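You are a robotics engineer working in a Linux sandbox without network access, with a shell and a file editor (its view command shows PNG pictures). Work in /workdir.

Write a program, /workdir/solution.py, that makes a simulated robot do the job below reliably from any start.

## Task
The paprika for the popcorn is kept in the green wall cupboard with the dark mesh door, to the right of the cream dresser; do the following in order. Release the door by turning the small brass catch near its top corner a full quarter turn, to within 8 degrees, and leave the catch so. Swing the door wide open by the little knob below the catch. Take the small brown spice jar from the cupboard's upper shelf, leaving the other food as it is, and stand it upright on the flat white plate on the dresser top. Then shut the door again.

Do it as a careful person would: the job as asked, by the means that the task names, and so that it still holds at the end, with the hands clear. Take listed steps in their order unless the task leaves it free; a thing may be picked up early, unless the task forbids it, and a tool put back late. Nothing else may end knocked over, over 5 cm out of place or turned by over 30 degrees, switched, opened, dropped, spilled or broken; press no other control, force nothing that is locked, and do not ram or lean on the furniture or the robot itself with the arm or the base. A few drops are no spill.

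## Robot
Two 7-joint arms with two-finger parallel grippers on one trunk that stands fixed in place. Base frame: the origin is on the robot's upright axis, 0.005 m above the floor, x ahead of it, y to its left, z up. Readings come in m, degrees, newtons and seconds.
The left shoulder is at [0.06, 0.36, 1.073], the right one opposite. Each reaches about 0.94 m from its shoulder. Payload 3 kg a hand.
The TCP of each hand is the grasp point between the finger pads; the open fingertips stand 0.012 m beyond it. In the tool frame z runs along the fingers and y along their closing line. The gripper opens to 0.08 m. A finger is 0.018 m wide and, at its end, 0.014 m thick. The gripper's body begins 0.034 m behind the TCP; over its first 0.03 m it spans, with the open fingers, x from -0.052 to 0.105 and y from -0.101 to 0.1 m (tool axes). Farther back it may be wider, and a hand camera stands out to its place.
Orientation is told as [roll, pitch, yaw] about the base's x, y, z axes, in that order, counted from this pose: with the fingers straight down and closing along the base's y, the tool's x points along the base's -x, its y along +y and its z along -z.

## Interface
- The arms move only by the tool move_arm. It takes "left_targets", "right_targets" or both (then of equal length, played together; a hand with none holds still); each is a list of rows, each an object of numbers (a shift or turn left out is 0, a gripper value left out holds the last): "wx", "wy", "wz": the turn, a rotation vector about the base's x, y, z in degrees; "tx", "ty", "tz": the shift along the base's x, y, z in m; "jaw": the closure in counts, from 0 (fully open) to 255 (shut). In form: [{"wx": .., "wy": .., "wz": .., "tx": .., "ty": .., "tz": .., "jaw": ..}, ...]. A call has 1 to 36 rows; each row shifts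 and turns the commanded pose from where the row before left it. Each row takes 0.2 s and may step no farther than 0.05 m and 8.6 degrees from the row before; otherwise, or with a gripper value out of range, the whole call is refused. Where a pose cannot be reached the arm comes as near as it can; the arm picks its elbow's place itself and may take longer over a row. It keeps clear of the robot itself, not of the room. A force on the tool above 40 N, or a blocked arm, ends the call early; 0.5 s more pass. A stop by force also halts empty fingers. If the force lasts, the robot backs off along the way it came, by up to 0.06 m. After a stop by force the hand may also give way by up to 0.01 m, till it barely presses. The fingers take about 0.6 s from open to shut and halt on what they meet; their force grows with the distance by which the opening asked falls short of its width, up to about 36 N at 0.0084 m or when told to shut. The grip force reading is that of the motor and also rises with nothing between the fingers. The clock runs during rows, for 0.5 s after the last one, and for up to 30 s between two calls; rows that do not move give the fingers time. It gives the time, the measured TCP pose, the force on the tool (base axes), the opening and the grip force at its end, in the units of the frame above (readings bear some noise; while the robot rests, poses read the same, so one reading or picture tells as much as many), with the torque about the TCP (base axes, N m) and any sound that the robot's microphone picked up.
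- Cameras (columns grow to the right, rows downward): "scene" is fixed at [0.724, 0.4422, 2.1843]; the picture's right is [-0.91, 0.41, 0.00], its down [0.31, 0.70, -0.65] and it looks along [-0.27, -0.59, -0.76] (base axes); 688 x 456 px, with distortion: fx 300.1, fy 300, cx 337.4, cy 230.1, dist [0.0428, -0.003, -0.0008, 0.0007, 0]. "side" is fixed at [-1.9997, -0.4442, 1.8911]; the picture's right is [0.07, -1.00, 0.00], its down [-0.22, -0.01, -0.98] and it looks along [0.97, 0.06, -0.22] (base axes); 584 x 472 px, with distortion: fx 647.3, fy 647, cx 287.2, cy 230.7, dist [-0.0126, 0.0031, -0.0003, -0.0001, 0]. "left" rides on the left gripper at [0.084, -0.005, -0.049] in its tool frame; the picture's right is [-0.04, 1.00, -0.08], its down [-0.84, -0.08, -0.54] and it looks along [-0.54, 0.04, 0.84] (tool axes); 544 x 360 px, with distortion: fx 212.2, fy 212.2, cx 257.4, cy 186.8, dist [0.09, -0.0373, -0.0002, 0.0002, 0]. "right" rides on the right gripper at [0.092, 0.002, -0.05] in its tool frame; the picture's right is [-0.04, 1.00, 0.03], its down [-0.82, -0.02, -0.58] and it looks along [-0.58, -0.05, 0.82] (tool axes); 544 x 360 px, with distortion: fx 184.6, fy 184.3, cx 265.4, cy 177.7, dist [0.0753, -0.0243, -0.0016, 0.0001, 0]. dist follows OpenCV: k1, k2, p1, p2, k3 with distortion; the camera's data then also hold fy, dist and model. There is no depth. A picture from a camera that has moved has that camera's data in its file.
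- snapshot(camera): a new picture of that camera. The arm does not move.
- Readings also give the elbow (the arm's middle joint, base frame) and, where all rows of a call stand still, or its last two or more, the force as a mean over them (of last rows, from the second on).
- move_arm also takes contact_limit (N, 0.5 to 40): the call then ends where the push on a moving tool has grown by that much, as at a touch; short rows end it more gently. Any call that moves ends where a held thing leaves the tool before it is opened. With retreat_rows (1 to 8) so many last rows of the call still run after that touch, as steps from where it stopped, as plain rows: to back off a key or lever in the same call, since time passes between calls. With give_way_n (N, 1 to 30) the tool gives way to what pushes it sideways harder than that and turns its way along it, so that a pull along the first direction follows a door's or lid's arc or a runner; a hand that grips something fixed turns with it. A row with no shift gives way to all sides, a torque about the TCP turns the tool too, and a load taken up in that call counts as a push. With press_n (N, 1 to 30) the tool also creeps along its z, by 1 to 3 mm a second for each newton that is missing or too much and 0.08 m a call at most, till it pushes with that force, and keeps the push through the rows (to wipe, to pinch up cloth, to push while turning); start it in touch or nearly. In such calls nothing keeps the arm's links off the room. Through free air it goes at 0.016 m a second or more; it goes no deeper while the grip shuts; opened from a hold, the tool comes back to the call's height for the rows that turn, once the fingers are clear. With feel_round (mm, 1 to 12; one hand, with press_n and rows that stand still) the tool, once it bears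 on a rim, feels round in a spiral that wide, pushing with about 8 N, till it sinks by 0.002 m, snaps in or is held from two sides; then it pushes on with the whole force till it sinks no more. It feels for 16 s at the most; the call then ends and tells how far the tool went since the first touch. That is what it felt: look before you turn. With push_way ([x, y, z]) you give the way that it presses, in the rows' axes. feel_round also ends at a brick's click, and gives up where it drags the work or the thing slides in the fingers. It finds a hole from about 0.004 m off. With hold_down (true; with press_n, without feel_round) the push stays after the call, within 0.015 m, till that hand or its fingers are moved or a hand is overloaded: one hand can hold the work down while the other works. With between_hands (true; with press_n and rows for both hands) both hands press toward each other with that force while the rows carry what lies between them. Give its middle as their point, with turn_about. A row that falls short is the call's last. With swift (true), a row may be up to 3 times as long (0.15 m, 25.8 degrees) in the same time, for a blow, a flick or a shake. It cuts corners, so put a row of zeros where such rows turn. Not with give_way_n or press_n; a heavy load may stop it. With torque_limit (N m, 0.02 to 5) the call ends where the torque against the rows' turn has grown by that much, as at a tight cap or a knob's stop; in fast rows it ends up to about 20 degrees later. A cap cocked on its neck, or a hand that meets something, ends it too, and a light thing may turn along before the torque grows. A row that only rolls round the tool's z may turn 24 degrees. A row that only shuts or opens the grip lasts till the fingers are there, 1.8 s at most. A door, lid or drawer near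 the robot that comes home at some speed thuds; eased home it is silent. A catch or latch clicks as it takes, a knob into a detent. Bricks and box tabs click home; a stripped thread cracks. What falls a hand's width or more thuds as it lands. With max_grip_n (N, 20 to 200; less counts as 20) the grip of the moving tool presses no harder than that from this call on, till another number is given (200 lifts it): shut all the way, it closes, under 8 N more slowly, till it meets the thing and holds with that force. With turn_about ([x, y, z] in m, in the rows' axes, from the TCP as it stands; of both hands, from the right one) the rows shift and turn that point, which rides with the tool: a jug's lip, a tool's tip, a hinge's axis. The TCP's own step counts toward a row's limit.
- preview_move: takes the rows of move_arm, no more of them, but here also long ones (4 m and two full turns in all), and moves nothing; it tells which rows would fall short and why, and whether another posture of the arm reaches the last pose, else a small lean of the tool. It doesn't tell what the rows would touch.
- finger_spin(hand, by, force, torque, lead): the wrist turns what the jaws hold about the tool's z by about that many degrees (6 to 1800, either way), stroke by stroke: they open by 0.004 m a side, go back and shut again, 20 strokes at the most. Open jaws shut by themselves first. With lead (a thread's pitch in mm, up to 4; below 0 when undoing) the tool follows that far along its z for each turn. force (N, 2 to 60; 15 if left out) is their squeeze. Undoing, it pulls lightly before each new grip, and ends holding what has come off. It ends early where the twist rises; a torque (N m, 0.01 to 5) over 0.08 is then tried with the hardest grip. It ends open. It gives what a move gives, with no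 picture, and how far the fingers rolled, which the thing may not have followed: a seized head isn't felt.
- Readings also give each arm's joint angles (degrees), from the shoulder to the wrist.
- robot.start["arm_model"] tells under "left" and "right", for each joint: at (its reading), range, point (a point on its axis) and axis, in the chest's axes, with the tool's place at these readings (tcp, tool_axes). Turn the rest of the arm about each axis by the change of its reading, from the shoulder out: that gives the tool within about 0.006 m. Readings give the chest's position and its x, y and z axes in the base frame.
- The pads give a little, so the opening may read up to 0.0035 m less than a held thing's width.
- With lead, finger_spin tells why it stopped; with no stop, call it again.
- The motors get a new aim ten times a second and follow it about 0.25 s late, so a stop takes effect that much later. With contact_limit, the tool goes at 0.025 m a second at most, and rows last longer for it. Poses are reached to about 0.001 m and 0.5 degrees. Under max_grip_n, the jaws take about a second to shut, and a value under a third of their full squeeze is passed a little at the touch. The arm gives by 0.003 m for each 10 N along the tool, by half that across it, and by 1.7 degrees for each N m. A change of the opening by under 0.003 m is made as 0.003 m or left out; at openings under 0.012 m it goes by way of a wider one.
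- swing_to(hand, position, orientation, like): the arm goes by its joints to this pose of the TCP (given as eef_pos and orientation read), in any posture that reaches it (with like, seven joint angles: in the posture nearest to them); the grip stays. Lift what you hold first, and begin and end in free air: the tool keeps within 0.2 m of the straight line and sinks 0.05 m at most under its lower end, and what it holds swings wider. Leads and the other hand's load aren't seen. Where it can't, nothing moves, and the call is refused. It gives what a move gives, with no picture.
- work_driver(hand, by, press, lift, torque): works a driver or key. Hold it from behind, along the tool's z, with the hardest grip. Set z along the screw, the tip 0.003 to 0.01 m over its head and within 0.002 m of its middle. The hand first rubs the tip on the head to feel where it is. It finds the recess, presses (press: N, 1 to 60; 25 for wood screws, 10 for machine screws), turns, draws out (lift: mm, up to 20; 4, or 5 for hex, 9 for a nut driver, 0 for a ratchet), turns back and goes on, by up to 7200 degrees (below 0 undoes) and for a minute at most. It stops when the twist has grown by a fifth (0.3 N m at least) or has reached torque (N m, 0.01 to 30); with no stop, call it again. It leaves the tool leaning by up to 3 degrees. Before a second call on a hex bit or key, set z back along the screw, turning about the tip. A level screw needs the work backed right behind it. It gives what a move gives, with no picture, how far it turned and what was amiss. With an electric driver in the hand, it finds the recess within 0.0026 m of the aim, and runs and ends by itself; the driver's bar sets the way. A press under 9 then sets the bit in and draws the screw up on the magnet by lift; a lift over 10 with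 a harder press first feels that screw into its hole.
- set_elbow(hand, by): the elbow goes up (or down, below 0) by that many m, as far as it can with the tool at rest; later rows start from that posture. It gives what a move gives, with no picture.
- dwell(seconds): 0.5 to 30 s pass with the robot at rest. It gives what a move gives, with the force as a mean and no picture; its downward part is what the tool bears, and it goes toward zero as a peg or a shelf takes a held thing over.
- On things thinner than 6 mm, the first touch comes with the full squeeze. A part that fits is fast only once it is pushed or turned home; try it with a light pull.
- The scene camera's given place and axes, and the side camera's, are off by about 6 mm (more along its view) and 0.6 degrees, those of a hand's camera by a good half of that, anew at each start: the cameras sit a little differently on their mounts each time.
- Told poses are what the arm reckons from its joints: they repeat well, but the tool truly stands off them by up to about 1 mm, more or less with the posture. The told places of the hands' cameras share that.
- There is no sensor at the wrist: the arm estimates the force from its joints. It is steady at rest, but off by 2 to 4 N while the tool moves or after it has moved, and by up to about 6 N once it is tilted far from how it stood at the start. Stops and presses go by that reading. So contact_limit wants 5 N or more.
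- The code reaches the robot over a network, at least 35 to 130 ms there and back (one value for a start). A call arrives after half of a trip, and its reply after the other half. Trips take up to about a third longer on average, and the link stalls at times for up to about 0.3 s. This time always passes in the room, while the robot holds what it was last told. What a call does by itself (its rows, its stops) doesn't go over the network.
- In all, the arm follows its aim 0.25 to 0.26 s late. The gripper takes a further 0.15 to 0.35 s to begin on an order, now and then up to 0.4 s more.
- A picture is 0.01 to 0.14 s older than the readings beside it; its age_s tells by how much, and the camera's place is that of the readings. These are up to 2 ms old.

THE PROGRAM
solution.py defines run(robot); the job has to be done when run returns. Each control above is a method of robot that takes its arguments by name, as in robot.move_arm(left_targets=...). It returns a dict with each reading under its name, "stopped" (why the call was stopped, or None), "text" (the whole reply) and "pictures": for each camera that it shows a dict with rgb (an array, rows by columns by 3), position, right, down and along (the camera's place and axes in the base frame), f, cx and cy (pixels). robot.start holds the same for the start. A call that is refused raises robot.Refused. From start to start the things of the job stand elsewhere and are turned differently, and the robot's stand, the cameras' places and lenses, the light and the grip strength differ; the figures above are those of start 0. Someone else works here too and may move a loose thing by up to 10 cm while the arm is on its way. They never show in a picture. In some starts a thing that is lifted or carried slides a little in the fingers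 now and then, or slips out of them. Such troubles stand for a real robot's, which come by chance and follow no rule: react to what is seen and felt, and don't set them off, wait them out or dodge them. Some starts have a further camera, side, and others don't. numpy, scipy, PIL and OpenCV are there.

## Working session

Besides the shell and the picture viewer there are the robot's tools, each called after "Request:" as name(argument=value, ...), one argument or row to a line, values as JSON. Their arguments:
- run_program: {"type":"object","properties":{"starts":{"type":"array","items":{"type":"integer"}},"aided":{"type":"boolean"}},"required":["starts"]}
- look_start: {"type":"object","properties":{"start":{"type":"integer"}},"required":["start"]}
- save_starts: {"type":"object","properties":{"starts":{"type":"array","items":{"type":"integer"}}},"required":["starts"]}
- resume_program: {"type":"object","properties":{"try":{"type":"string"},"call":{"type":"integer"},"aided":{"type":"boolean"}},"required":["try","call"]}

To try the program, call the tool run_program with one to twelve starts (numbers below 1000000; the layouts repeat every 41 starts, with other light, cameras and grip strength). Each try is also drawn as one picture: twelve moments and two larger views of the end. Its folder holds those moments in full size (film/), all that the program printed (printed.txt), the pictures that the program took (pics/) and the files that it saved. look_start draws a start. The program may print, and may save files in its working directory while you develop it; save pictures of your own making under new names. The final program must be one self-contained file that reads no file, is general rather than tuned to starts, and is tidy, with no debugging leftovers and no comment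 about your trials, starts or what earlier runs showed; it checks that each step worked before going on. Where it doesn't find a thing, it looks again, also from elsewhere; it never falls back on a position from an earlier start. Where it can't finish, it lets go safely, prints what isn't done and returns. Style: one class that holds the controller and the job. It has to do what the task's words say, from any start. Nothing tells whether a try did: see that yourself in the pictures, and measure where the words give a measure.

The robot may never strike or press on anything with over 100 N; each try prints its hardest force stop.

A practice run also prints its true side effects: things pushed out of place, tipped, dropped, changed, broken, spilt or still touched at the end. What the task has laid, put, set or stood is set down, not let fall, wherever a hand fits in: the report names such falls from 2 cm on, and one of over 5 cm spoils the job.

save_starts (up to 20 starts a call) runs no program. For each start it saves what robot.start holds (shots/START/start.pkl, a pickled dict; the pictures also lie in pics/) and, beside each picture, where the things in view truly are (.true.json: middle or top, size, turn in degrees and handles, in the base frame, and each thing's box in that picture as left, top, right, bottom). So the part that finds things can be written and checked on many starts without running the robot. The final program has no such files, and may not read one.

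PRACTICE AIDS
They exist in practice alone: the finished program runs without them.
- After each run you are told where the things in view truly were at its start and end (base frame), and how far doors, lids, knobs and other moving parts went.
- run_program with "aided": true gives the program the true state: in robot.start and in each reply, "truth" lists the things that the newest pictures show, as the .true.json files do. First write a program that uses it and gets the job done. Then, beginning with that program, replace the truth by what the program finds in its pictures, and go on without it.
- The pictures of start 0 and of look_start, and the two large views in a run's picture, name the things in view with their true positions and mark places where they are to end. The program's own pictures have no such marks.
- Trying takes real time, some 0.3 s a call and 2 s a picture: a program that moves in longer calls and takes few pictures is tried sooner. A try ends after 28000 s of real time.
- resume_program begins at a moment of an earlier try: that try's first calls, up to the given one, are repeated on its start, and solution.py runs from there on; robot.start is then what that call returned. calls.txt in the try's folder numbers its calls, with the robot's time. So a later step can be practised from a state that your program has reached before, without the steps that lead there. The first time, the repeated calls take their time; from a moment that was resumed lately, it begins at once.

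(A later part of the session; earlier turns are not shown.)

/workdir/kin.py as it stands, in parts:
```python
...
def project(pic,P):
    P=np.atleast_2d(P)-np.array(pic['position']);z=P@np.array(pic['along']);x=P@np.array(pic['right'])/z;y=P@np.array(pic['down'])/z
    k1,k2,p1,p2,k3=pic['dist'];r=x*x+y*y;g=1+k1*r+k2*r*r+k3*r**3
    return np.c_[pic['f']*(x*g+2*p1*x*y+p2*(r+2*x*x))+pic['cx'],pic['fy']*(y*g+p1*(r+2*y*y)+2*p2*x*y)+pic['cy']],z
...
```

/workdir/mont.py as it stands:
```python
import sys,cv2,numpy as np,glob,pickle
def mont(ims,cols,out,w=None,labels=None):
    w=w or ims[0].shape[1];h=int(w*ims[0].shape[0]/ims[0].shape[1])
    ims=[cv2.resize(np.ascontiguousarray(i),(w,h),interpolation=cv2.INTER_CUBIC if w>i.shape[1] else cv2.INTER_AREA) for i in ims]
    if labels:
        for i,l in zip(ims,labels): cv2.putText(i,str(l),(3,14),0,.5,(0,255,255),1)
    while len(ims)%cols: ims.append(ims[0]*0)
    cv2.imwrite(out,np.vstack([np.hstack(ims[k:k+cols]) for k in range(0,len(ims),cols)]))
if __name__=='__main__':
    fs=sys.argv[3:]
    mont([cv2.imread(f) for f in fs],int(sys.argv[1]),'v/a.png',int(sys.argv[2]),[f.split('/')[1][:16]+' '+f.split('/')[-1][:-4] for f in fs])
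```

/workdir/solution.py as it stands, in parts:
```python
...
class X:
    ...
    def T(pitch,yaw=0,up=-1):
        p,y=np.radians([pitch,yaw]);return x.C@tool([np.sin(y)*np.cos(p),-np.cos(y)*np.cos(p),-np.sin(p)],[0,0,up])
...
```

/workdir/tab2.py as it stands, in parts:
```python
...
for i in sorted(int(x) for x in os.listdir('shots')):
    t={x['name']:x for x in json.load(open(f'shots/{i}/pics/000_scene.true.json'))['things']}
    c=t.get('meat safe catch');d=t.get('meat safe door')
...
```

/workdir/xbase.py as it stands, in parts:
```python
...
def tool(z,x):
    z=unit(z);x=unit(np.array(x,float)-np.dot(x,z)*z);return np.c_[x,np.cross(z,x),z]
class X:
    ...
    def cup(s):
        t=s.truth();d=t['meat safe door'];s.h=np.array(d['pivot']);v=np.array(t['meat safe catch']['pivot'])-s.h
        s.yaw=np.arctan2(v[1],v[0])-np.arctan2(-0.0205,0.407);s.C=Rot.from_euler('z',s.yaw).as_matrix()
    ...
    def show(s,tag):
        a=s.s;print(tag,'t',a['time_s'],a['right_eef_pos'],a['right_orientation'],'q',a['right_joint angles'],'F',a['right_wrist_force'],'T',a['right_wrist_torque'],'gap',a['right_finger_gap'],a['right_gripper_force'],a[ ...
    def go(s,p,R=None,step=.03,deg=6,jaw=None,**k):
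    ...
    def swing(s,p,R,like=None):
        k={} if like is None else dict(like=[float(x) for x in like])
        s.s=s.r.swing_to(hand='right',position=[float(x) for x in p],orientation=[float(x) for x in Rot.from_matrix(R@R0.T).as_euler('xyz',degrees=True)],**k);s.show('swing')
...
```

View /workdir/v/a.png

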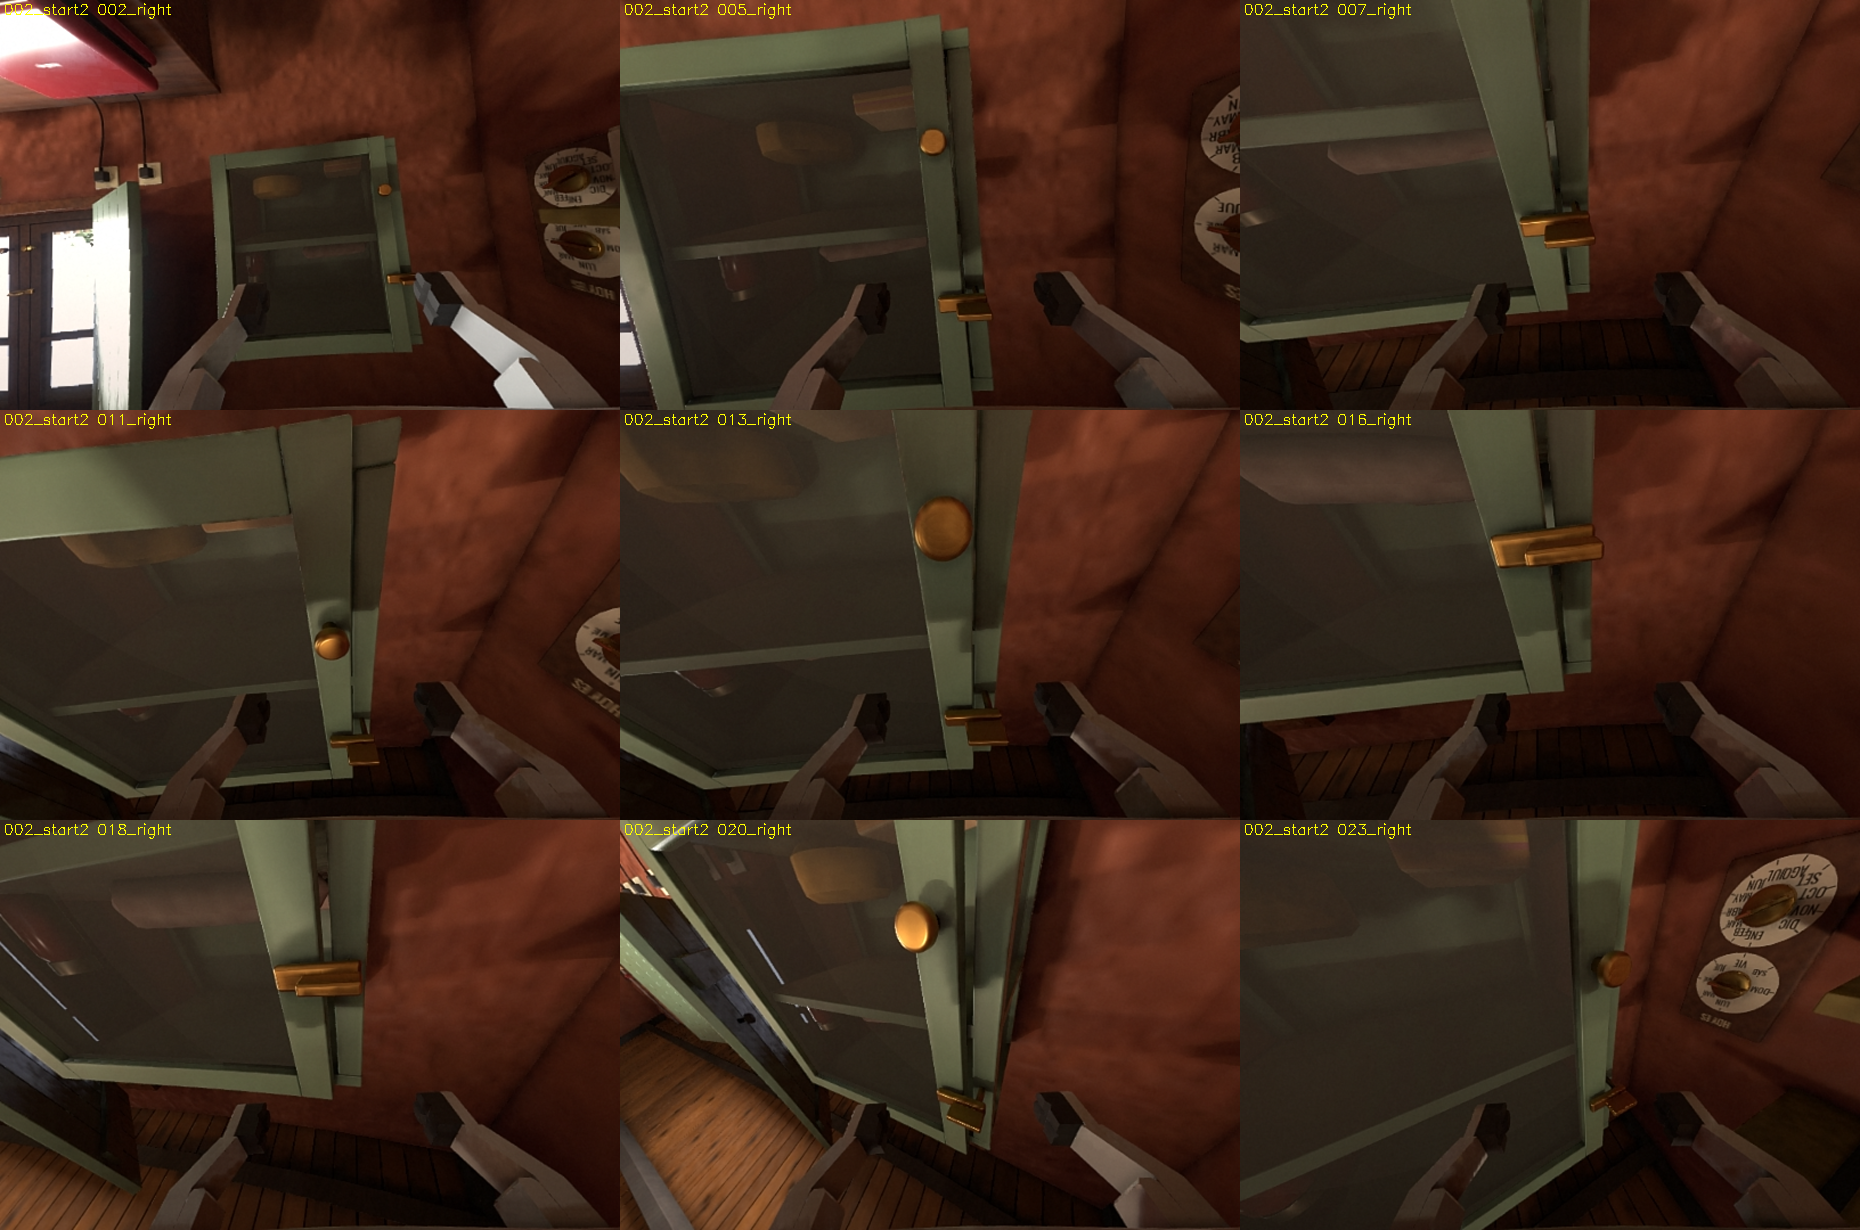

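```bash
cd /workdir && cat > dev.py <<'E'
import numpy as np, cv2, pickle, json, glob
from scipy.spatial.transform import Rotation as Rot
from kin import project
from mont import mont
np.set_printoptions(precision=4,suppress=True,linewidth=200)
def cup_from(things):
    t={x['name']:x for x in things};h=np.array(t['meat safe door']['pivot']);v=np.array(t['meat safe catch']['pivot'])-h
    yaw=np.arctan2(v[1],v[0])-np.arctan2(-0.0205,0.407);return h,Rot.from_euler('z',yaw).as_matrix()
def cup(i): return cup_from(json.load(open(f'shots/{i}/pics/000_scene.true.json'))['things'])
def load(f):
    p=json.load(open(f[:-4]+'.json'));p['rgb']=cv2.imread(f)[:,:,::-1].copy()
    for k in('position','right','down','along','dist'):p[k]=np.array(p[k],float)
    return p
def local(p,h,C):
    p=dict(p);p['position']=C.T@(p['position']-h)
    for k in('right','down','along'):p[k]=C.T@p[k]
    return p
def rect(p,axis,val,a,b,res,tick,gam=.7):
    A=np.arange(a[0],a[1],res);B=np.arange(b[1],b[0],-res);AA,BB=np.meshgrid(A,B)
    P=np.insert(np.c_[AA.ravel(),BB.ravel()],axis,val,axis=1);uv,z=project(p,P)
    d=P-p['position'];uv[z/np.linalg.norm(d,axis=1)<.42]=-1
    uv=uv.reshape(*AA.shape,2).astype(np.float32)
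    im=cv2.remap(np.ascontiguousarray(p['rgb'][:,:,::-1]),uv[...,0],uv[...,1],cv2.INTER_CUBIC);im=(255*(im/255.)**gam).astype(np.uint8);o=im.copy()
    for t in np.arange(np.ceil(a[0]/tick),a[1]/tick)*tick:
        u=int(round((t-a[0])/res));cv2.line(o,(u,0),(u,9999),(255,255,0),1)
    for t in np.arange(np.ceil(b[0]/tick),b[1]/tick)*tick:
        v=int(round((b[1]-t)/res));cv2.line(o,(0,v),(9999,v),(255,255,0),1)
    im=cv2.addWeighted(im,.8,o,.2,0)
    for t in np.arange(np.ceil(a[0]/tick),a[1]/tick)*tick: cv2.putText(im,f'{t*100:.0f}',(int((t-a[0])/res)+1,10),0,.35,(0,255,255))
    for t in np.arange(np.ceil(b[0]/tick),b[1]/tick)*tick: cv2.putText(im,f'{t*100:.0f}',(1,int((b[1]-t)/res)-1),0,.35,(0,255,255))
    return im
def ray(p,uv):
    K=np.array([[p['f'],0,p['cx']],[0,p['fy'],p['cy']],[0,0,1.]])
    x=cv2.undistortPointsIter(np.array(uv,float).reshape(-1,1,2),K,np.array(p['dist'],float),None,None,(3,50,1e-9)).reshape(-1,2)
    d=x[:,:1]*p['right']+x[:,1:]*p['down']+p['along'];return d/np.linalg.norm(d,axis=1,keepdims=True)
def tri(obs):
    A=np.zeros((3,3));b=np.zeros(3)
    for p,uv in obs:
        d=ray(p,uv)[0];M=np.eye(3)-np.outer(d,d);A+=M;b+=M@p['position']
    return np.linalg.solve(A,b)
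def wire(im,p,lo,hi,col=(0,255,0),sc=1,T=None):
    import itertools
    for ax in range(3):
        for c in itertools.product((0,1),repeat=2):
            P=np.zeros((24,3));o=[k for k in range(3) if k!=ax]
            P[:,ax]=np.linspace(lo[ax],hi[ax],24)
            for k,ci in zip(o,c):P[:,k]=(lo,hi)[ci][k]
            if T is not None:P=T(P)
            uv,z=project(p,P);ok=z/np.linalg.norm(P-p['position'],axis=1)>.45
            for k in range(23):
                if ok[k] and ok[k+1]: cv2.line(im,tuple(int(v*16) for v in (uv[k]+.5)*sc-.5),tuple(int(v*16) for v in (uv[k+1]+.5)*sc-.5),col,1,cv2.LINE_AA,4)
def big(p,sc=2,gam=.7): return cv2.resize((255*(p['rgb'][:,:,::-1]/255.)**gam).astype(np.uint8),None,fx=sc,fy=sc,interpolation=cv2.INTER_CUBIC)
E
python3 -c "
from dev import *
h,C=cup(2);L=lambda n:local(load(f'runs/002_start2/pics/{n:03d}_right.png'),h,C)
a=[rect(L(n),1,0,(-.06,.48),(-.05,.49),.0009,.02) for n in(2,5,23)]
b=[rect(L(n),1,y,(.33,.45),(.24,.36),.0002,.01) for n,y in((16,.006),(16,.03),(18,.03))]
c=[rect(L(n),1,y,(.31,.43),(.06,.18),.0002,.01) for n,y in((13,.025),(20,.025))]+[rect(L(11),2,.295,(.33,.45),(-.05,.07),.0002,.01)]
mont(a+b+c,3,'v/a.png',600)
"
```

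```text
(no output)
```

View /workdir/v/a.png

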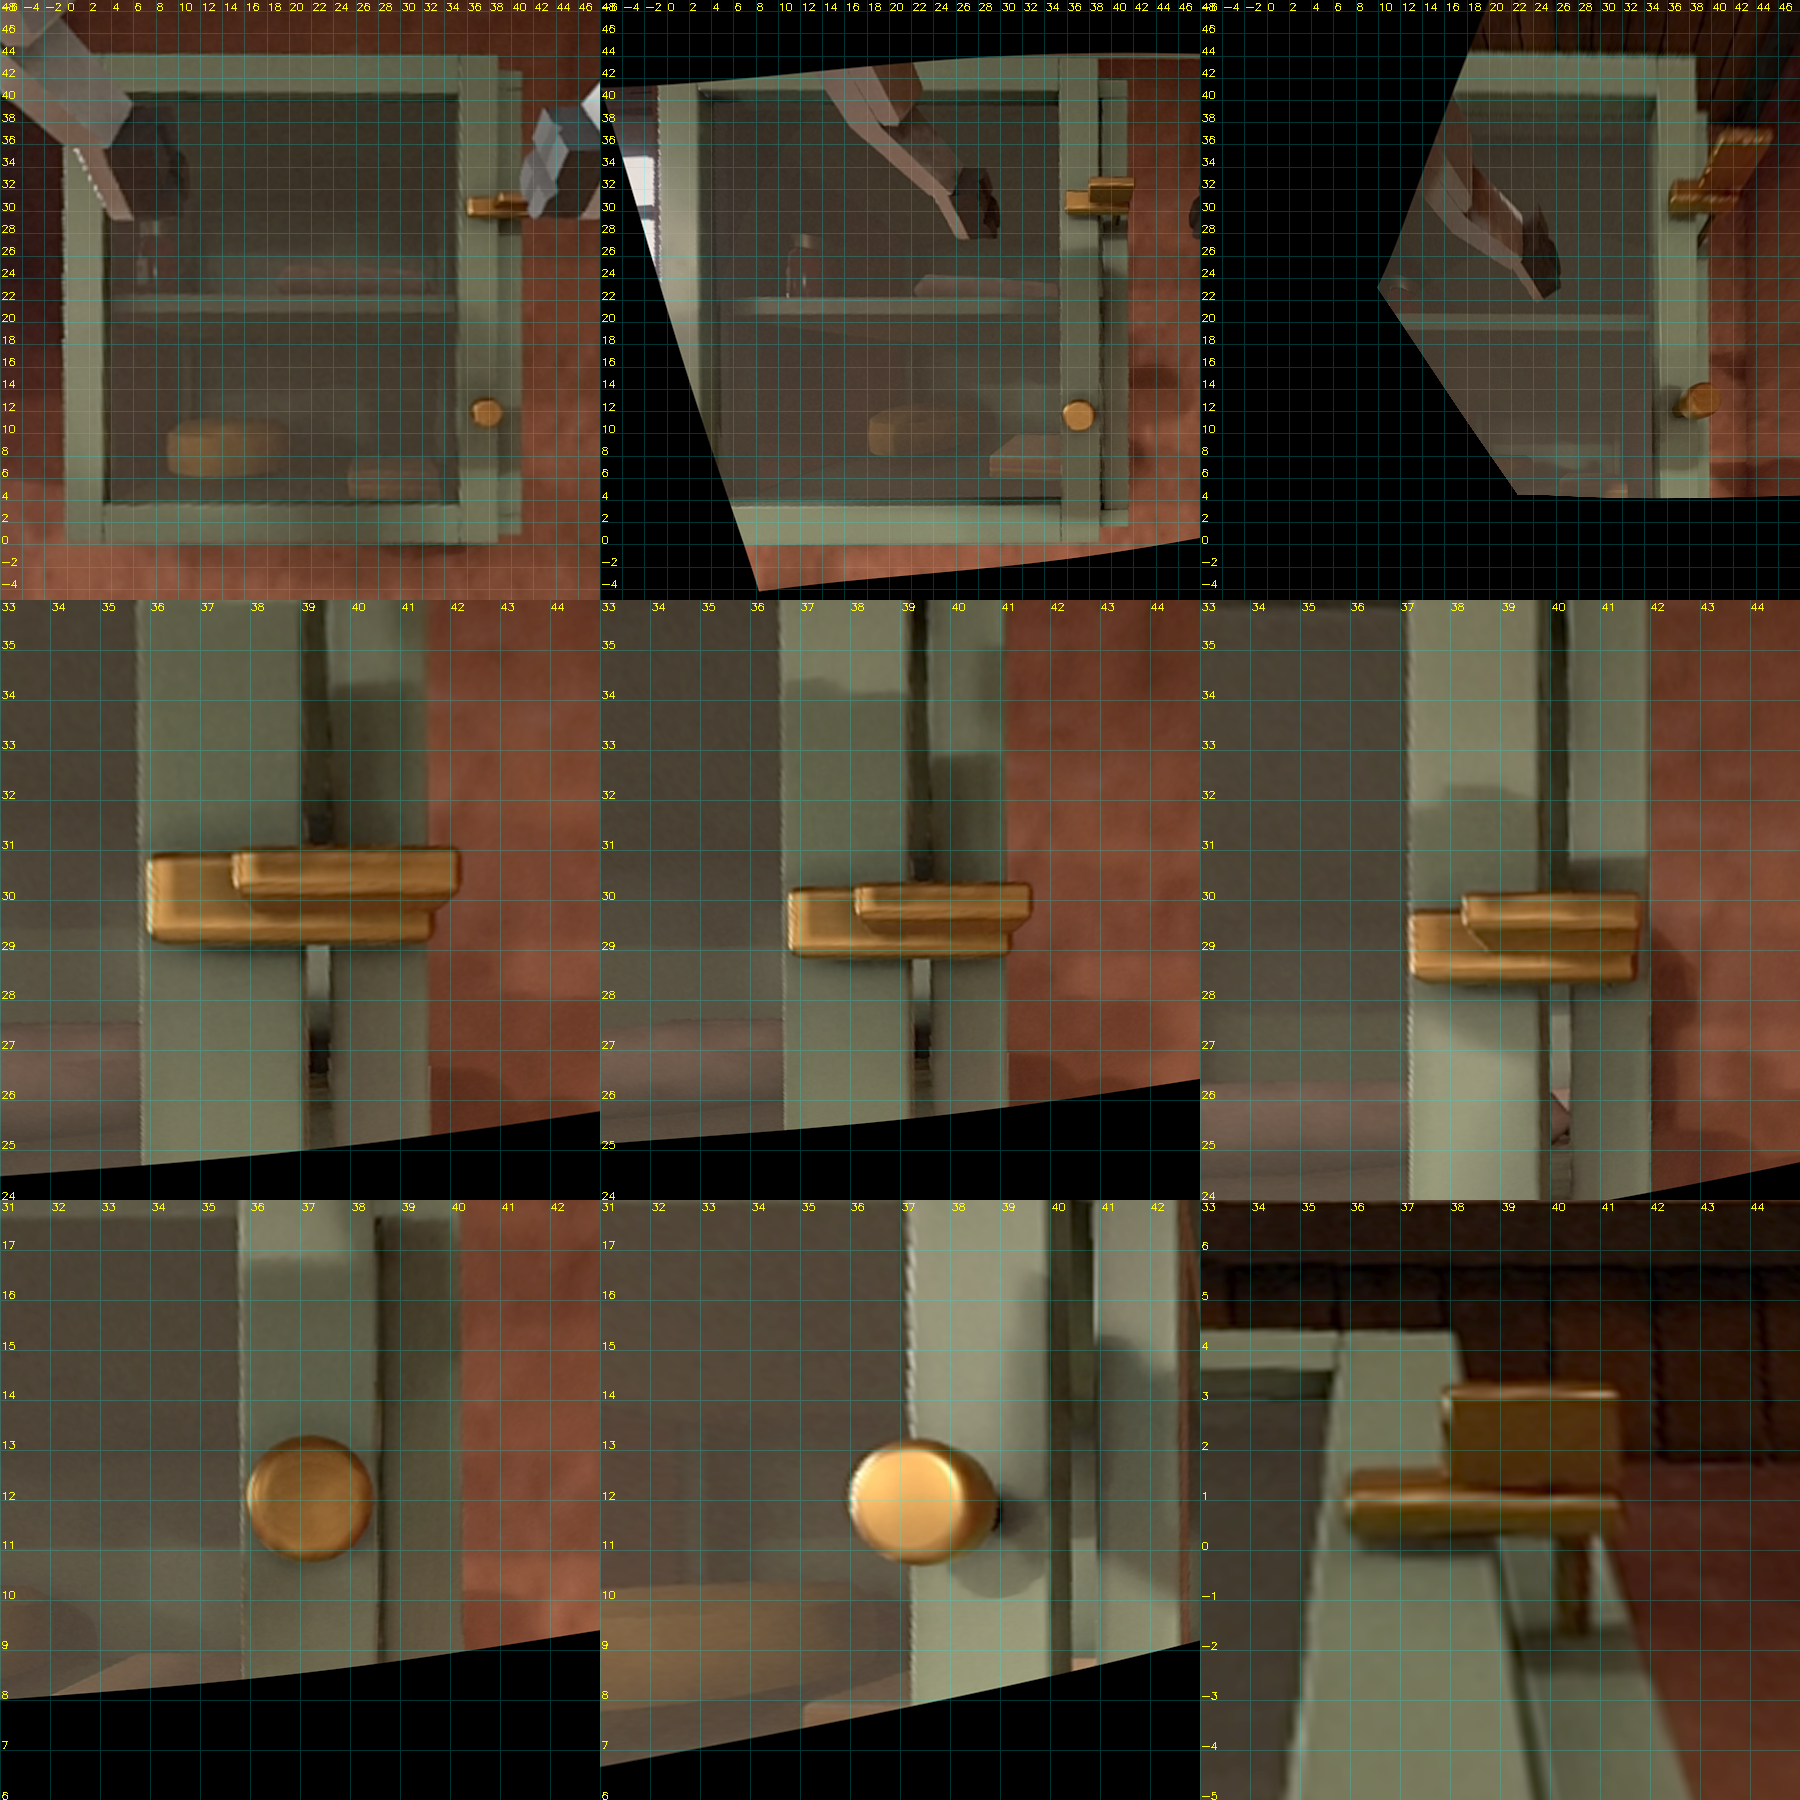

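```bash
cd /workdir && cat > room.py <<'E'
from dev import *
import sys
B=dict(cup=([0,-.32,-.003],[.42,-.02,.445]),
mug=([.62,.13,.08],[.80,.93,.2]),
top=([.60,.08,.48],[.80,1.0,.51]),
dress=([.27,.18,-1.2],[.80,1.08,-.34]),
shut=([-.22,-.32,-.05],[-.18,.0,1.0]),
side=([-1.5,-.32,-1.2],[-.02,.2,-.33]))
ims=[]
for i,c in[(0,'side'),(6,'scene'),(2,'scene'),(5,'scene')]:
    s=pickle.load(open(f'shots/{i}/start.pkl','rb'));p=local(s['pictures'][c],*cup(i));im=big(p)
    for k,(lo,hi) in B.items(): wire(im,p,lo,hi,sc=2)
    ims.append(im)
mont(ims[::-1],2,'v/a.png',950)
for i in range(20):
    s=pickle.load(open(f'shots/{i}/start.pkl','rb'));print(i,local(s['pictures']['side'],*cup(i))['position'],end=';')
E
python3 room.py
```

```text
0 [-2.1827  0.2479  0.6961];1 [0.4935 1.601  0.4951];2 [0.5108 1.5452 0.5517];3 [0.5368 2.2413 0.8746];4 [0.461  1.673  0.4124];5 [0.5121 2.2211 0.8015];6 [0.4228 1.3139 0.9603];7 [-2.1848  0.1212  0.8795];8 [0.5472 1.8376 0.6857];9 [-1.7473  0.4293  0.724 ];10 [0.2123 1.911  0.7275];11 [0.5369 1.6023 0.4299];12 [-1.3151  0.2345  0.3535];13 [0.4243 1.5525 0.6102];14 [0.4001 2.4169 0.4924];15 [-1.5897  0.1651  0.5396];16 [0.5447 2.2884 0.767 ];17 [-1.3034  0.2935  0.4997];18 [0.4458 2.3246 0.8306];19 [0.6109 1.5593 0.4667];
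```

View /workdir/v/a.png

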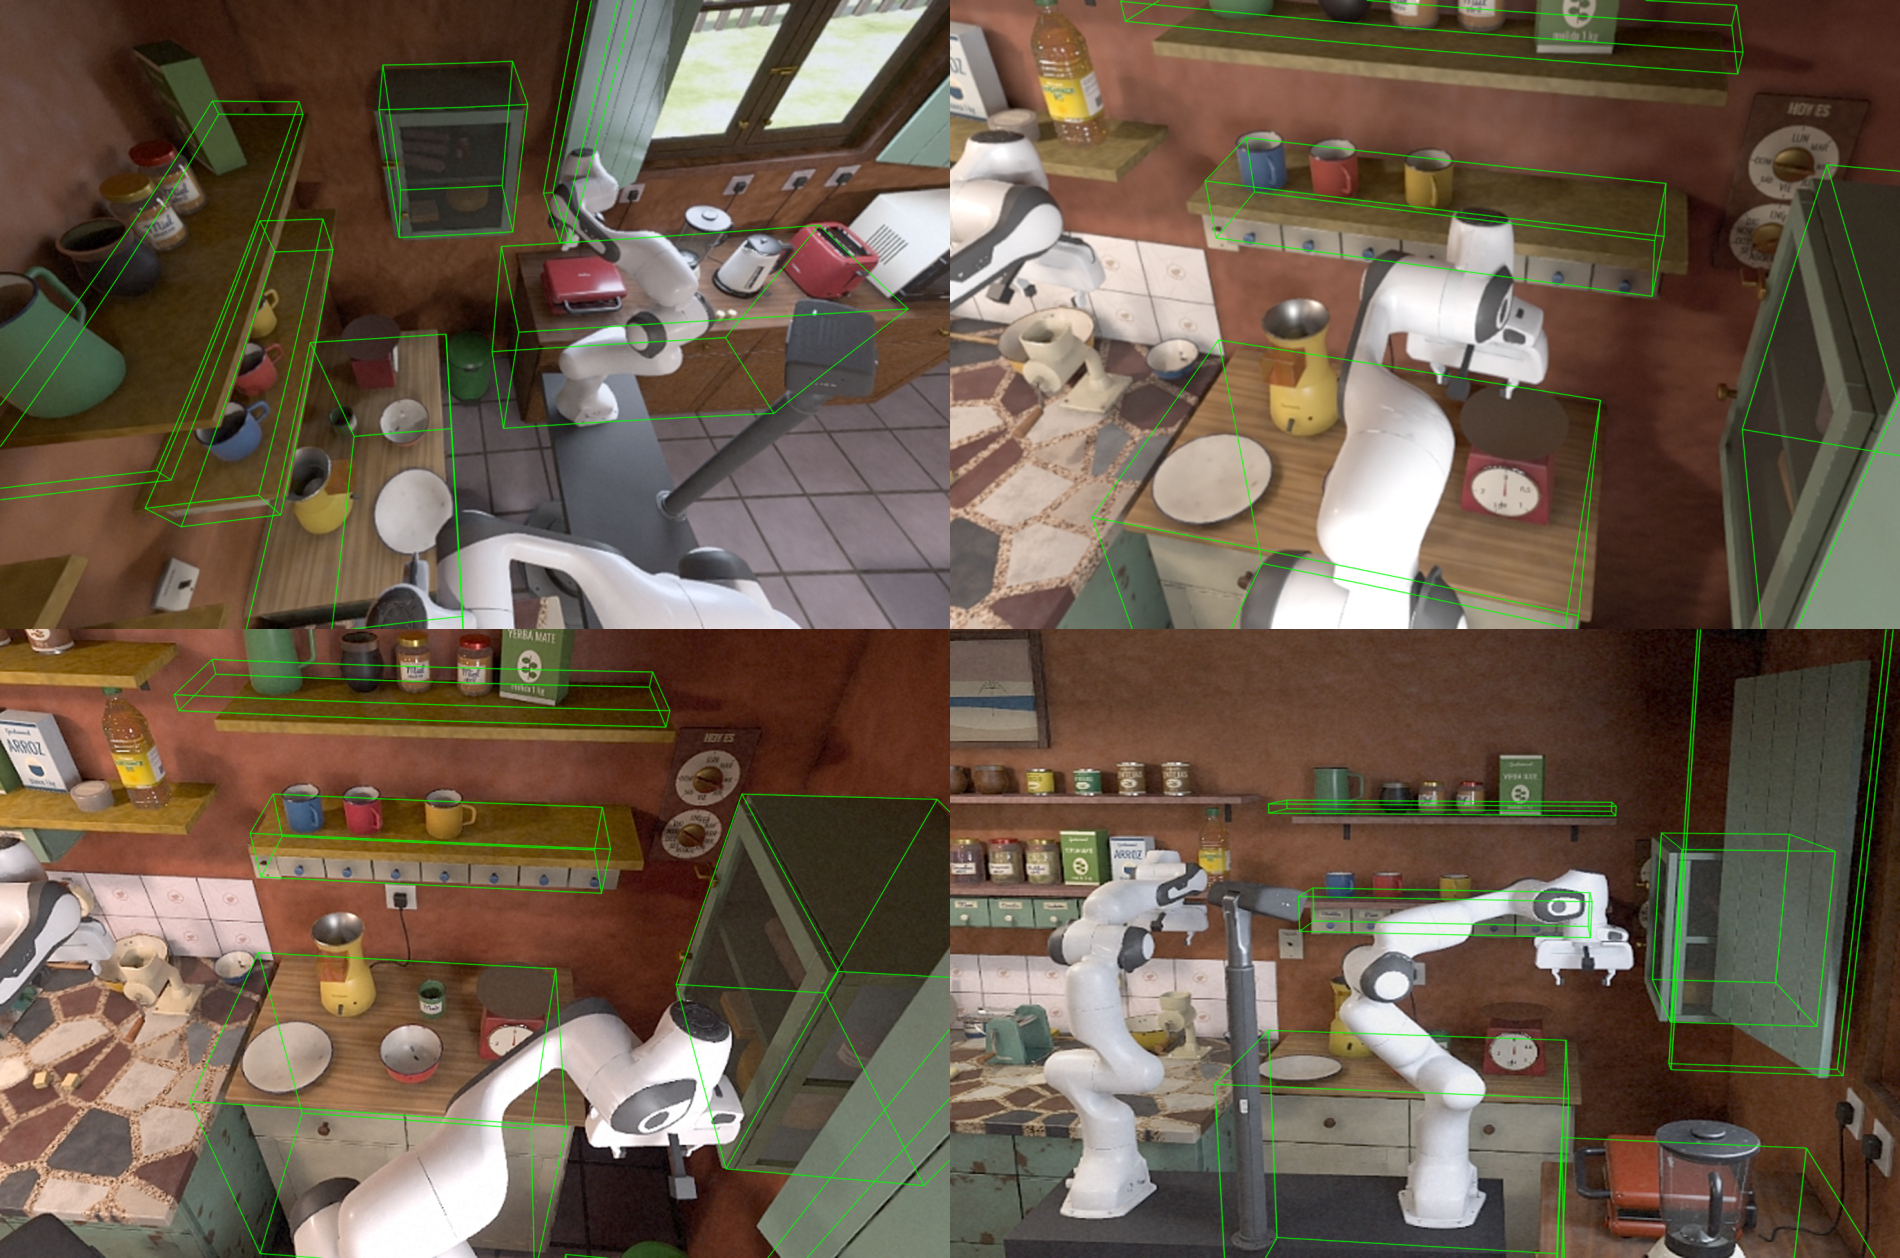

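```bash
cd /workdir && python3 -c "
from dev import *
def P(i,c,u,v,base=False):
    s=pickle.load(open(f'shots/{i}/start.pkl','rb'));p=s['pictures'][c]
    if not base:p=local(p,*cup(i))
    H,W=p['rgb'].shape[:2];return p,((u%950)*W/950,(v%629)*H/629)
S='scene'
print('mug fr',tri([P(5,S,335,211),P(2,S,1688,262),P(6,S,643,858)]))
print('mug fl',tri([P(5,S,265,505),P(2,S,1190,206),P(6,S,249,845)]))
print('top fr',tri([P(5,S,308,116),P(2,S,1727,90),P(6,S,674,732)]))
print('top fl',tri([P(5,S,212,420),P(2,S,1154,42),P(6,S,215,718)]))
print('dr fr',tri([P(5,S,435,331),P(0,'side',1582,1095),P(6,S,573,1127)]))
print('dr fl',tri([P(2,S,1126,522),P(6,S,224,1101)]))
print('shut',tri([P(0,'side',1712,1013),P(6,S,758,1222)]))
print('pop',tri([P(5,S,308,468),P(2,S,1296,318),P(6,S,337,935)]))
print('bowl',tri([P(5,S,404,420),P(6,S,411,1048)]))
print('pan',tri([P(5,S,370,335),P(2,S,1513,422),P(6,S,512,995)]))
print('blender',tri([P(5,S,707,217),P(0,'side',1708,1133)]))
print('head',tri([P(5,S,830,345,1),P(0,'side',1260,900,1)]),tri([P(5,S,672,502,1),P(0,'side',1252,1245,1)]))
import collections
D=collections.defaultdict(list)
for i in range(20):
    h,C=cup(i)
    for t in json.load(open(f'shots/{i}/pics/000_scene.true.json'))['things']:
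        D[t['name']].append((i,(C.T@(np.array(t['centre'])-h)).round(3),t.get('now'),t.get('pivot') and (C.T@(np.array(t['pivot'])-h)).round(3)))
for k in D: print(k,len(D[k]),D[k][:4 if 'shutter' in k else 1])
for i in range(20):
    h,C=cup(i);print((C.T@(np.array([0.06,-.36,1.073])-h)).round(3),(C.T@(np.array([0,0,1.073])-h)).round(3),np.degrees(np.arctan2(C[1,0],C[0,0])).round(1))
"
```

```text
mug fr [0.5899 0.0761 0.1874]
mug fl [0.6097 0.9433 0.1653]
top fr [0.5856 0.0777 0.4707]
top fl [0.5768 0.9291 0.4715]
dr fr [ 0.3005  0.1522 -0.3543]
dr fl [ 0.2061  0.9479 -0.2368]
shut [-0.1017 -0.0605  0.0423]
pop [ 0.6328  0.7795 -0.096 ]
bowl [ 0.4254  0.5636 -0.2894]
pan [ 0.5164  0.3221 -0.1582]
blender [-0.7024 -0.0016  0.0158]
head [-0.1434 -0.0349  1.5563] [-0.1769 -0.0068  0.7277]
meat safe catch 20 [(0, array([0.392, 0.011, 0.3  ]), -0.0, array([ 0.407, -0.02 ,  0.3  ]))]
meat safe door 20 [(0, array([ 0.196, -0.009,  0.22 ]), 0.0, array([0., 0., 0.]))]
spice jar 19 [(0, array([ 0.172, -0.045,  0.269]), None, None)]
enamel plate 20 [(0, array([ 0.417,  0.89 , -0.33 ]), None, None)]
cheese wheel 16 [(0, array([ 0.142, -0.098,  0.054]), None, None)]
grater crank 20 [(0, array([ 0.439,  1.27 , -0.252]), 0.0, array([ 0.493,  1.269, -0.205]))]
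dry salami 9 [(0, array([ 0.304, -0.07 ,  0.25 ]), None, None)]
sunflower oil bottle 9 [(0, array([0.712, 1.188, 0.357]), None, None)]
ham sandwich 5 [(0, array([ 0.31 , -0.125,  0.033]), None, None)]
sandwich press lid 10 [(1, array([-0.33 ,  0.007, -0.257]), -0.0, array([-0.33 , -0.134, -0.279]))]
left shutter 6 [(1, array([-0.287, -0.16 ,  0.45 ]), 166.0, array([-0.503, -0.236,  0.05 ])), (3, array([-0.299, -0.134,  0.45 ]), 158.7, array([-0.503, -0.237,  0.05 ])), (7, array([-0.307, -0.117,  0.45 ]), 154.4, array([-0.505, -0.236,  0.05 ])), (8, array([-0.297, -0.134,  0.45 ]), 159.1, array([-0.504, -0.236,  0.05 ]))]
lard pot 14 [(1, array([0.691, 1.315, 0.238]), None, None)]
lard pot lid 11 [(1, array([0.691, 1.315, 0.253]), None, None)]
dial scale pan 1 [(2, array([ 0.51 ,  0.319, -0.142]), 0.0, None)]
egg cup drawer 1 [(2, array([0.69 , 0.386, 0.116]), 0.0, None)]
napkin ring drawer 1 [(2, array([0.69 , 0.273, 0.116]), 0.0, None)]
cake candle drawer 1 [(2, array([0.69 , 0.499, 0.116]), 0.0, None)]
mould drawer 4 [(2, array([0.691, 0.837, 0.116]), 0.0, None)]
enamel mug 4 [(2, array([0.658, 0.508, 0.24 ]), None, None)]
tea ball drawer 1 [(2, array([0.689, 0.16 , 0.116]), 0.0, None)]
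[-0.131  0.451 -0.122] [-0.212  0.807 -0.122] -3.3
[-0.261  0.471 -0.135] [-0.289  0.834 -0.135] 5.0
[-0.185  0.407 -0.125] [-0.215  0.77  -0.125] 4.7
[-0.24   0.473 -0.125] [-0.294  0.834 -0.125] 1.1
[-0.195  0.49  -0.12 ] [-0.279  0.845 -0.12 ] -3.9
[-0.212  0.462 -0.118] [-0.249  0.825 -0.118] 3.7
[-0.17   0.419 -0.12 ] [-0.269  0.77  -0.12 ] -6.3
[-0.24   0.406 -0.133] [-0.263  0.77  -0.133] 5.8
[-0.25   0.396 -0.136] [-0.291  0.759 -0.136] 3.2
[-0.255  0.431 -0.118] [-0.272  0.795 -0.118] 6.7
[-0.187  0.42  -0.122] [-0.273  0.774 -0.122] -4.2
[-0.228  0.437 -0.134] [-0.257  0.801 -0.134] 4.8
[-0.143  0.469 -0.119] [-0.195  0.831 -0.119] 1.3
[-0.267  0.463 -0.134] [-0.287  0.827 -0.134] 6.4
[-0.16   0.431 -0.133] [-0.242  0.787 -0.133] -3.5
[-0.153  0.459 -0.129] [-0.207  0.82  -0.129] 0.9
[-0.195  0.457 -0.129] [-0.251  0.818 -0.129] 0.6
[-0.131  0.481 -0.131] [-0.203  0.839 -0.131] -1.9
[-0.169  0.477 -0.123] [-0.257  0.831 -0.123] -4.6
[-0.203  0.46  -0.133] [-0.269  0.819 -0.133] -0.9
```

```bash
cd /workdir && cat > arm.py <<'E'
import numpy as np
from scipy.spatial.transform import Rotation as Rot
SH=np.array([0.06,-0.36,1.073])
LO=np.radians([-164,-99,-164,6,-164,-33,-209]);HI=np.radians([164,99,164,174,164,179,119])
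DH=[(0,0,0),(0,0,-1),(0,.316,1),(.0825,0,1),(-.0825,.384,-1),(0,0,1),(.088,0,1)]
SIGN=np.array([1,1,1,-1,1,-1,1.]);OFF=np.radians([0,0,0,0,0,180,45])
E=Rot.from_euler('z',135,degrees=True).as_matrix()
def fk(q):
    q=np.atleast_2d(q)*SIGN+OFF;n=len(q);R=np.broadcast_to(np.eye(3),(n,3,3));p=np.broadcast_to(SH,(n,3));Rs=[];ps=[]
    for k,(a,d,sa) in enumerate(DH):
        x,y,z=R[...,0],R[...,1],R[...,2]
        if sa: y,z=sa*z,-sa*y
        p=p+a*x+d*z;c,s=np.cos(q[:,k:k+1]),np.sin(q[:,k:k+1])
        R=np.stack([c*x+s*y,c*y-s*x,z],-1);Rs.append(R);ps.append(p)
    Rs.append(R@E);ps.append(p+.207*R[...,2]);return np.stack(ps,1),np.stack(Rs,1)
def jac(ps,Rs):
    z=Rs[:,:7,:,2]*SIGN[:,None];return np.concatenate([np.cross(z,ps[:,7:]-ps[:,:7]),z],2).transpose(0,2,1)
def ik(q,p,R,it=30,lam=1e-4):
    q=np.atleast_2d(q).copy()
    for _ in range(it):
        ps,Rs=fk(q);e=np.c_[p-ps[:,7],Rot.from_matrix(R@Rs[:,7].transpose(0,2,1)).as_rotvec()];J=jac(ps,Rs)
        dq=(J.transpose(0,2,1)@np.linalg.solve(J@J.transpose(0,2,1)+lam*np.eye(6),e[...,None]))[...,0]
        dq/=np.maximum(1,np.abs(dq).max(1,keepdims=True)/.4);q=np.clip(q+dq,LO,HI)
    return q,np.linalg.norm(e,axis=1)
def null(q):
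    J=jac(*fk(q));return np.linalg.svd(J)[2][:,-1]
E
cat xbase.py arm.py > solution.py; cat >> solution.py <<'E'
def run(robot):
    x=X(robot);x.cup();LOG=[]
    def T(pitch,yaw=0,up=(0,0,-1)):
        p,y=np.radians([pitch,yaw]);return x.C@tool([np.sin(y)*np.cos(p),-np.cos(y)*np.cos(p),-np.sin(p)],up)
    Q=lambda:np.radians(x.s['right_joint angles'])
    def rows(r,n):
        q=Q();t=x.s['time_s'];x.s=robot.move_arm(right_targets=[r]*n);x.show(str((r,n)));LOG.append((q,r,n,Q(),x.s['time_s']-t))
    x.go([.42,-.45,1.45],T(0,0,(-1,0,0)))
    for k in range(3): rows(dict(tx=0),10)
    p,R=x.p,x.R
    for sgn in(1,-1):
        q=Q()[None];q=ik(q,p,R)[0];n0=null(q);n0=n0*np.sign(n0[0,0])*sgn
        for k in range(16 if sgn>0 else 22):
            n=null(q);n*=np.sign((n*n0).sum());n0=n;q=ik(q+.08*n,p,R,5)[0]
        print('like',np.degrees(q));x.swing(p,R,np.degrees(q[0]));print(x.s['text'][:300])
        x.s=robot.dwell(seconds=2);x.show('dwell')
        rows(dict(tx=0),1);rows(dict(tx=0),5);rows(dict(tx=0),10)
        rows(dict(ty=-.03),4);rows(dict(ty=.03),4);rows(dict(ty=-.01),12);rows(dict(ty=.01),12)
        rows(dict(wy=6),10);rows(dict(wy=-6),10);rows(dict(tx=.02,tz=-.02),5);rows(dict(tx=-.02,tz=.02),5)
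        x.s=robot.set_elbow(hand='right',by=-.05);x.show('elbow');rows(dict(tx=0),10);rows(dict(ty=-.01),12);rows(dict(ty=.01),12)
    pickle.dump(LOG,open('log.pkl','wb'))
E
```

```text
(no output)
```

Request:
run_program(
  starts=[2],
  aided=true,
)

```text
start 2: the program ran to its end; ended at 86 s after 38 calls; force stops 0; side effects: none; picture: runs/003_start2/film.png
truly, at the start (base frame, m): meat safe catch middle [0.667, -0.707, 1.498], turned to -0.0 degrees (shut 0.0, open 90.0); meat safe door middle [0.474, -0.743, 1.417], turned to 0.0 degrees (shut 0.0, open 105.0); spice jar middle [0.34, -0.816, 1.466], turned -104.0 degrees; enamel plate middle [0.62, 0.17, 0.868], turned 5.0 degrees; dial scale pan middle [0.76, -0.39, 1.056], slid to 0.0 (shut 0.0, open 0.03); egg cup drawer middle [0.934, -0.309, 1.314], slid to 0.0 (shut 0.0, open 0.122); napkin ring drawer middle [0.943, -0.421, 1.314], slid to 0.0 (shut 0.0, open 0.122); cake candle drawer middle [0.925, -0.196, 1.314], slid to 0.0 (shut 0.0, open 0.122); mould drawer middle [0.898, 0.141, 1.314], slid to 0.0 (shut 0.0, open 0.122); enamel mug middle [0.892, -0.19, 1.438], turned -154.0 degrees; lard pot middle [0.86, 0.616, 1.435], turned -85.0 degrees; enamel mug middle [0.869, 0.11, 1.438], turned -135.0 degrees; grater crank middle [0.61, 0.551, 0.945], turned to 0.0 degrees (shut 0.0, open 360.0); sunflower oil bottle middle [0.89, 0.493, 1.554], turned -85.0 degrees; lard pot lid middle [0.86, 0.616, 1.451], turned -85.0 degrees; tea ball drawer middle [0.952, -0.534, 1.314], slid to 0.0 (shut 0.0, open 0.122)
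truly, at the end (base frame, m): meat safe catch middle [0.667, -0.707, 1.498], turned to -0.0 degrees (shut 0.0, open 90.0); meat safe door middle [0.474, -0.743, 1.417], turned to 0.0 degrees (shut 0.0, open 105.0); spice jar middle [0.34, -0.816, 1.466], turned -104.0 degrees; enamel plate middle [0.62, 0.17, 0.868], turned 5.0 degrees; dry salami middle [0.549, -0.816, 1.447], turned 168.0 degrees; mould drawer middle [0.898, 0.141, 1.314], slid to 0.0 (shut 0.0, open 0.122); lard pot middle [0.86, 0.616, 1.435], turned -85.0 degrees; enamel mug middle [0.869, 0.11, 1.438], turned -135.0 degrees; grater crank middle [0.61, 0.551, 0.945], turned to 0.0 degrees (shut 0.0, open 360.0); sunflower oil bottle middle [0.89, 0.493, 1.554], turned -85.0 degrees; lard pot lid middle [0.86, 0.616, 1.451], turned -85.0 degrees; bench light switch middle [0.985, 0.31, 1.201], turned to 30.0 degrees (shut -30.0, open 30.0)
truly, parts that move: meat safe catch turns from 0 (shut) to 90 (open) degrees: -0 at the start, -0 to -0 on the way, -0 at the end; meat safe door turns from 0 (shut) to 105 (open) degrees: 0 at the start, 0 to 0 on the way, 0 at the end; dial scale pan slides from 0 (shut) to 30 (open) mm: 0 at the start, 0 to 0 on the way, 0 at the end; egg cup drawer slides from 0 (shut) to 122 (open) mm: 0 at the start, 0 to 0 on the way, 0 at the end; napkin ring drawer slides from 0 (shut) to 122 (open) mm: 0 at the start, 0 to 0 on the way, 0 at the end; cake candle drawer slides from 0 (shut) to 122 (open) mm: 0 at the start, 0 to 0 on the way, 0 at the end; mould drawer slides from 0 (shut) to 122 (open) mm: 0 at the start, 0 to 0 on the way, 0 at the end; grater crank turns from 0 (shut) to 360 (open) degrees: 0 at the start, 0 to 0 on the way, 0 at the end
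.4499] [-89.7, -0.2, 4.5] q [14.7, -34.1, 5.4, 125.5, -86.3, 104.6, 1.8] F [-1.3, -0.7, 5.8] T [0.51, -0.24, 0.35] gap 0.0799 0.1 None []
({'tx': 0}, 10) t 58.6 [0.4196, -0.4493, 1.4498] [-89.7, -0.2, 4.5] q [14.7, -34.1, 5.4, 125.5, -86.3, 104.6, 1.8] F [-1.2, -0.7, 5.8] T [0.52, -0.24, 0.34] gap 0.0799 0.1 None []
({'ty': -0.03}, 4) t 60.0 [0.4195, -0.5696, 1.4503] [-89.7, -0.2, 4.4] q [11.3, -38.4, -8.0, 128.4, -94.6, 90.6, 0.5] F [-1.8, 3.1, 3.2] T [0.2, -0.17, 0.27] gap 0.0799 0.0 None []
({'ty': 0.03}, 4) t 61.4 [0.4201, -0.45, 1.4499] [-89.7, -0.2, 4.5] q [13.3, -34.1, 6.2, 125.4, -85.9, 103.8, 1.7] F [-3.0, -1.8, 4.2] T [0.42, -0.28, 0.37] gap 0.0799 0.0 None []
({'ty': -0.01}, 12) t 64.4 [0.4197, -0.5703, 1.4497] [-89.7, -0.2, 4.4] q [11.3, -38.4, -8.0, 128.5, -94.6, 90.6, 0.6] F [-2.8, 1.7, 2.8] T [0.24, -0.26, 0.27] gap 0.0799 0.1 None []
({'ty': 0.01}, 12) t 67.3 [0.4197, -0.45, 1.4499] [-89.7, -0.2, 4.5] q [13.3, -34.2, 6.2, 125.5, -85.9, 103.8, 1.7] F [-3.8, -0.3, 3.7] T [0.37, -0.31, 0.34] gap 0.0799 0.1 None []
({'wy': 6}, 10) t 70.1 [0.42, -0.4498, 1.45] [-81.9, 59.8, 9.2] q [15.9, -32.0, 4.6, 122.0, -83.3, 107.6, -58.7] F [-0.8, 0.4, 3.4] T [0.3, -0.2, 0.22] gap 0.0799 0.0 None []
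({'wy': -6}, 10) t 72.6 [0.4204, -0.4498, 1.4505] [-89.6, -0.2, 4.6] q [14.4, -34.1, 5.5, 125.3, -86.2, 104.2, 1.7] F [-1.6, 1.1, 4.3] T [0.3, -0.18, 0.06] gap 0.0799 0.1 None []
({'tx': 0.02, 'tz': -0.02}, 5) t 74.2 [0.5193, -0.4499, 1.3501] [-89.6, -0.1, 4.5] q [12.3, -17.6, 3.9, 123.1, -85.4, 100.7, 16.0] F [-3.7, -0.3, 3.1] T [0.26, -0.17, 0.37] gap 0.0799 0.0 None []
({'tx': -0.02, 'tz': 0.02}, 5) t 75.8 [0.4204, -0.4494, 1.45] [-89.5, 0.1, 4.7] q [14.6, -34.2, 5.4, 125.4, -86.1, 104.3, 1.4] F [-1.8, -1.9, 0.9] T [0.21, -0.41, 0.06] gap 0.0799 0.2 None []
elbow t 77.8 [0.4202, -0.4494, 1.4499] [-89.6, 0.0, 4.6] q [-40.0, -48.7, 34.6, 127.2, -62.5, 72.6, -5.8] F [-1.4, -1.8, 3.6] T [0.47, -0.2, 0.21] gap 0.0799 0.1 None []
({'tx': 0}, 10) t 80.3 [0.42, -0.4496, 1.4501] [-89.6, 0.0, 4.6] q [-39.9, -48.7, 34.6, 127.2, -62.5, 72.6, -5.7] F [-1.8, -1.4, 3.8] T [0.41, -0.2, 0.28] gap 0.0799 0.1 None []
({'ty': -0.01}, 12) t 83.3 [0.4198, -0.5694, 1.4502] [-89.6, 0.0, 4.6] q [-44.5, -44.1, 23.5, 129.3, -72.1, 58.9, -2.8] F [-1.8, 1.1, 3.5] T [0.35, -0.18, 0.16] gap 0.0799 0.0 None []
({'ty': 0.01}, 12) t 86.3 [0.4198, -0.4496, 1.4493] [-89.5, 0.0, 4.6] q [-39.8, -48.7, 34.5, 127.3, -62.6, 72.7, -5.7] F [-1.0, 0.1, 3.1] T [0.23, -0.47, 0.14] gap 0.0799 0.1 None []
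```

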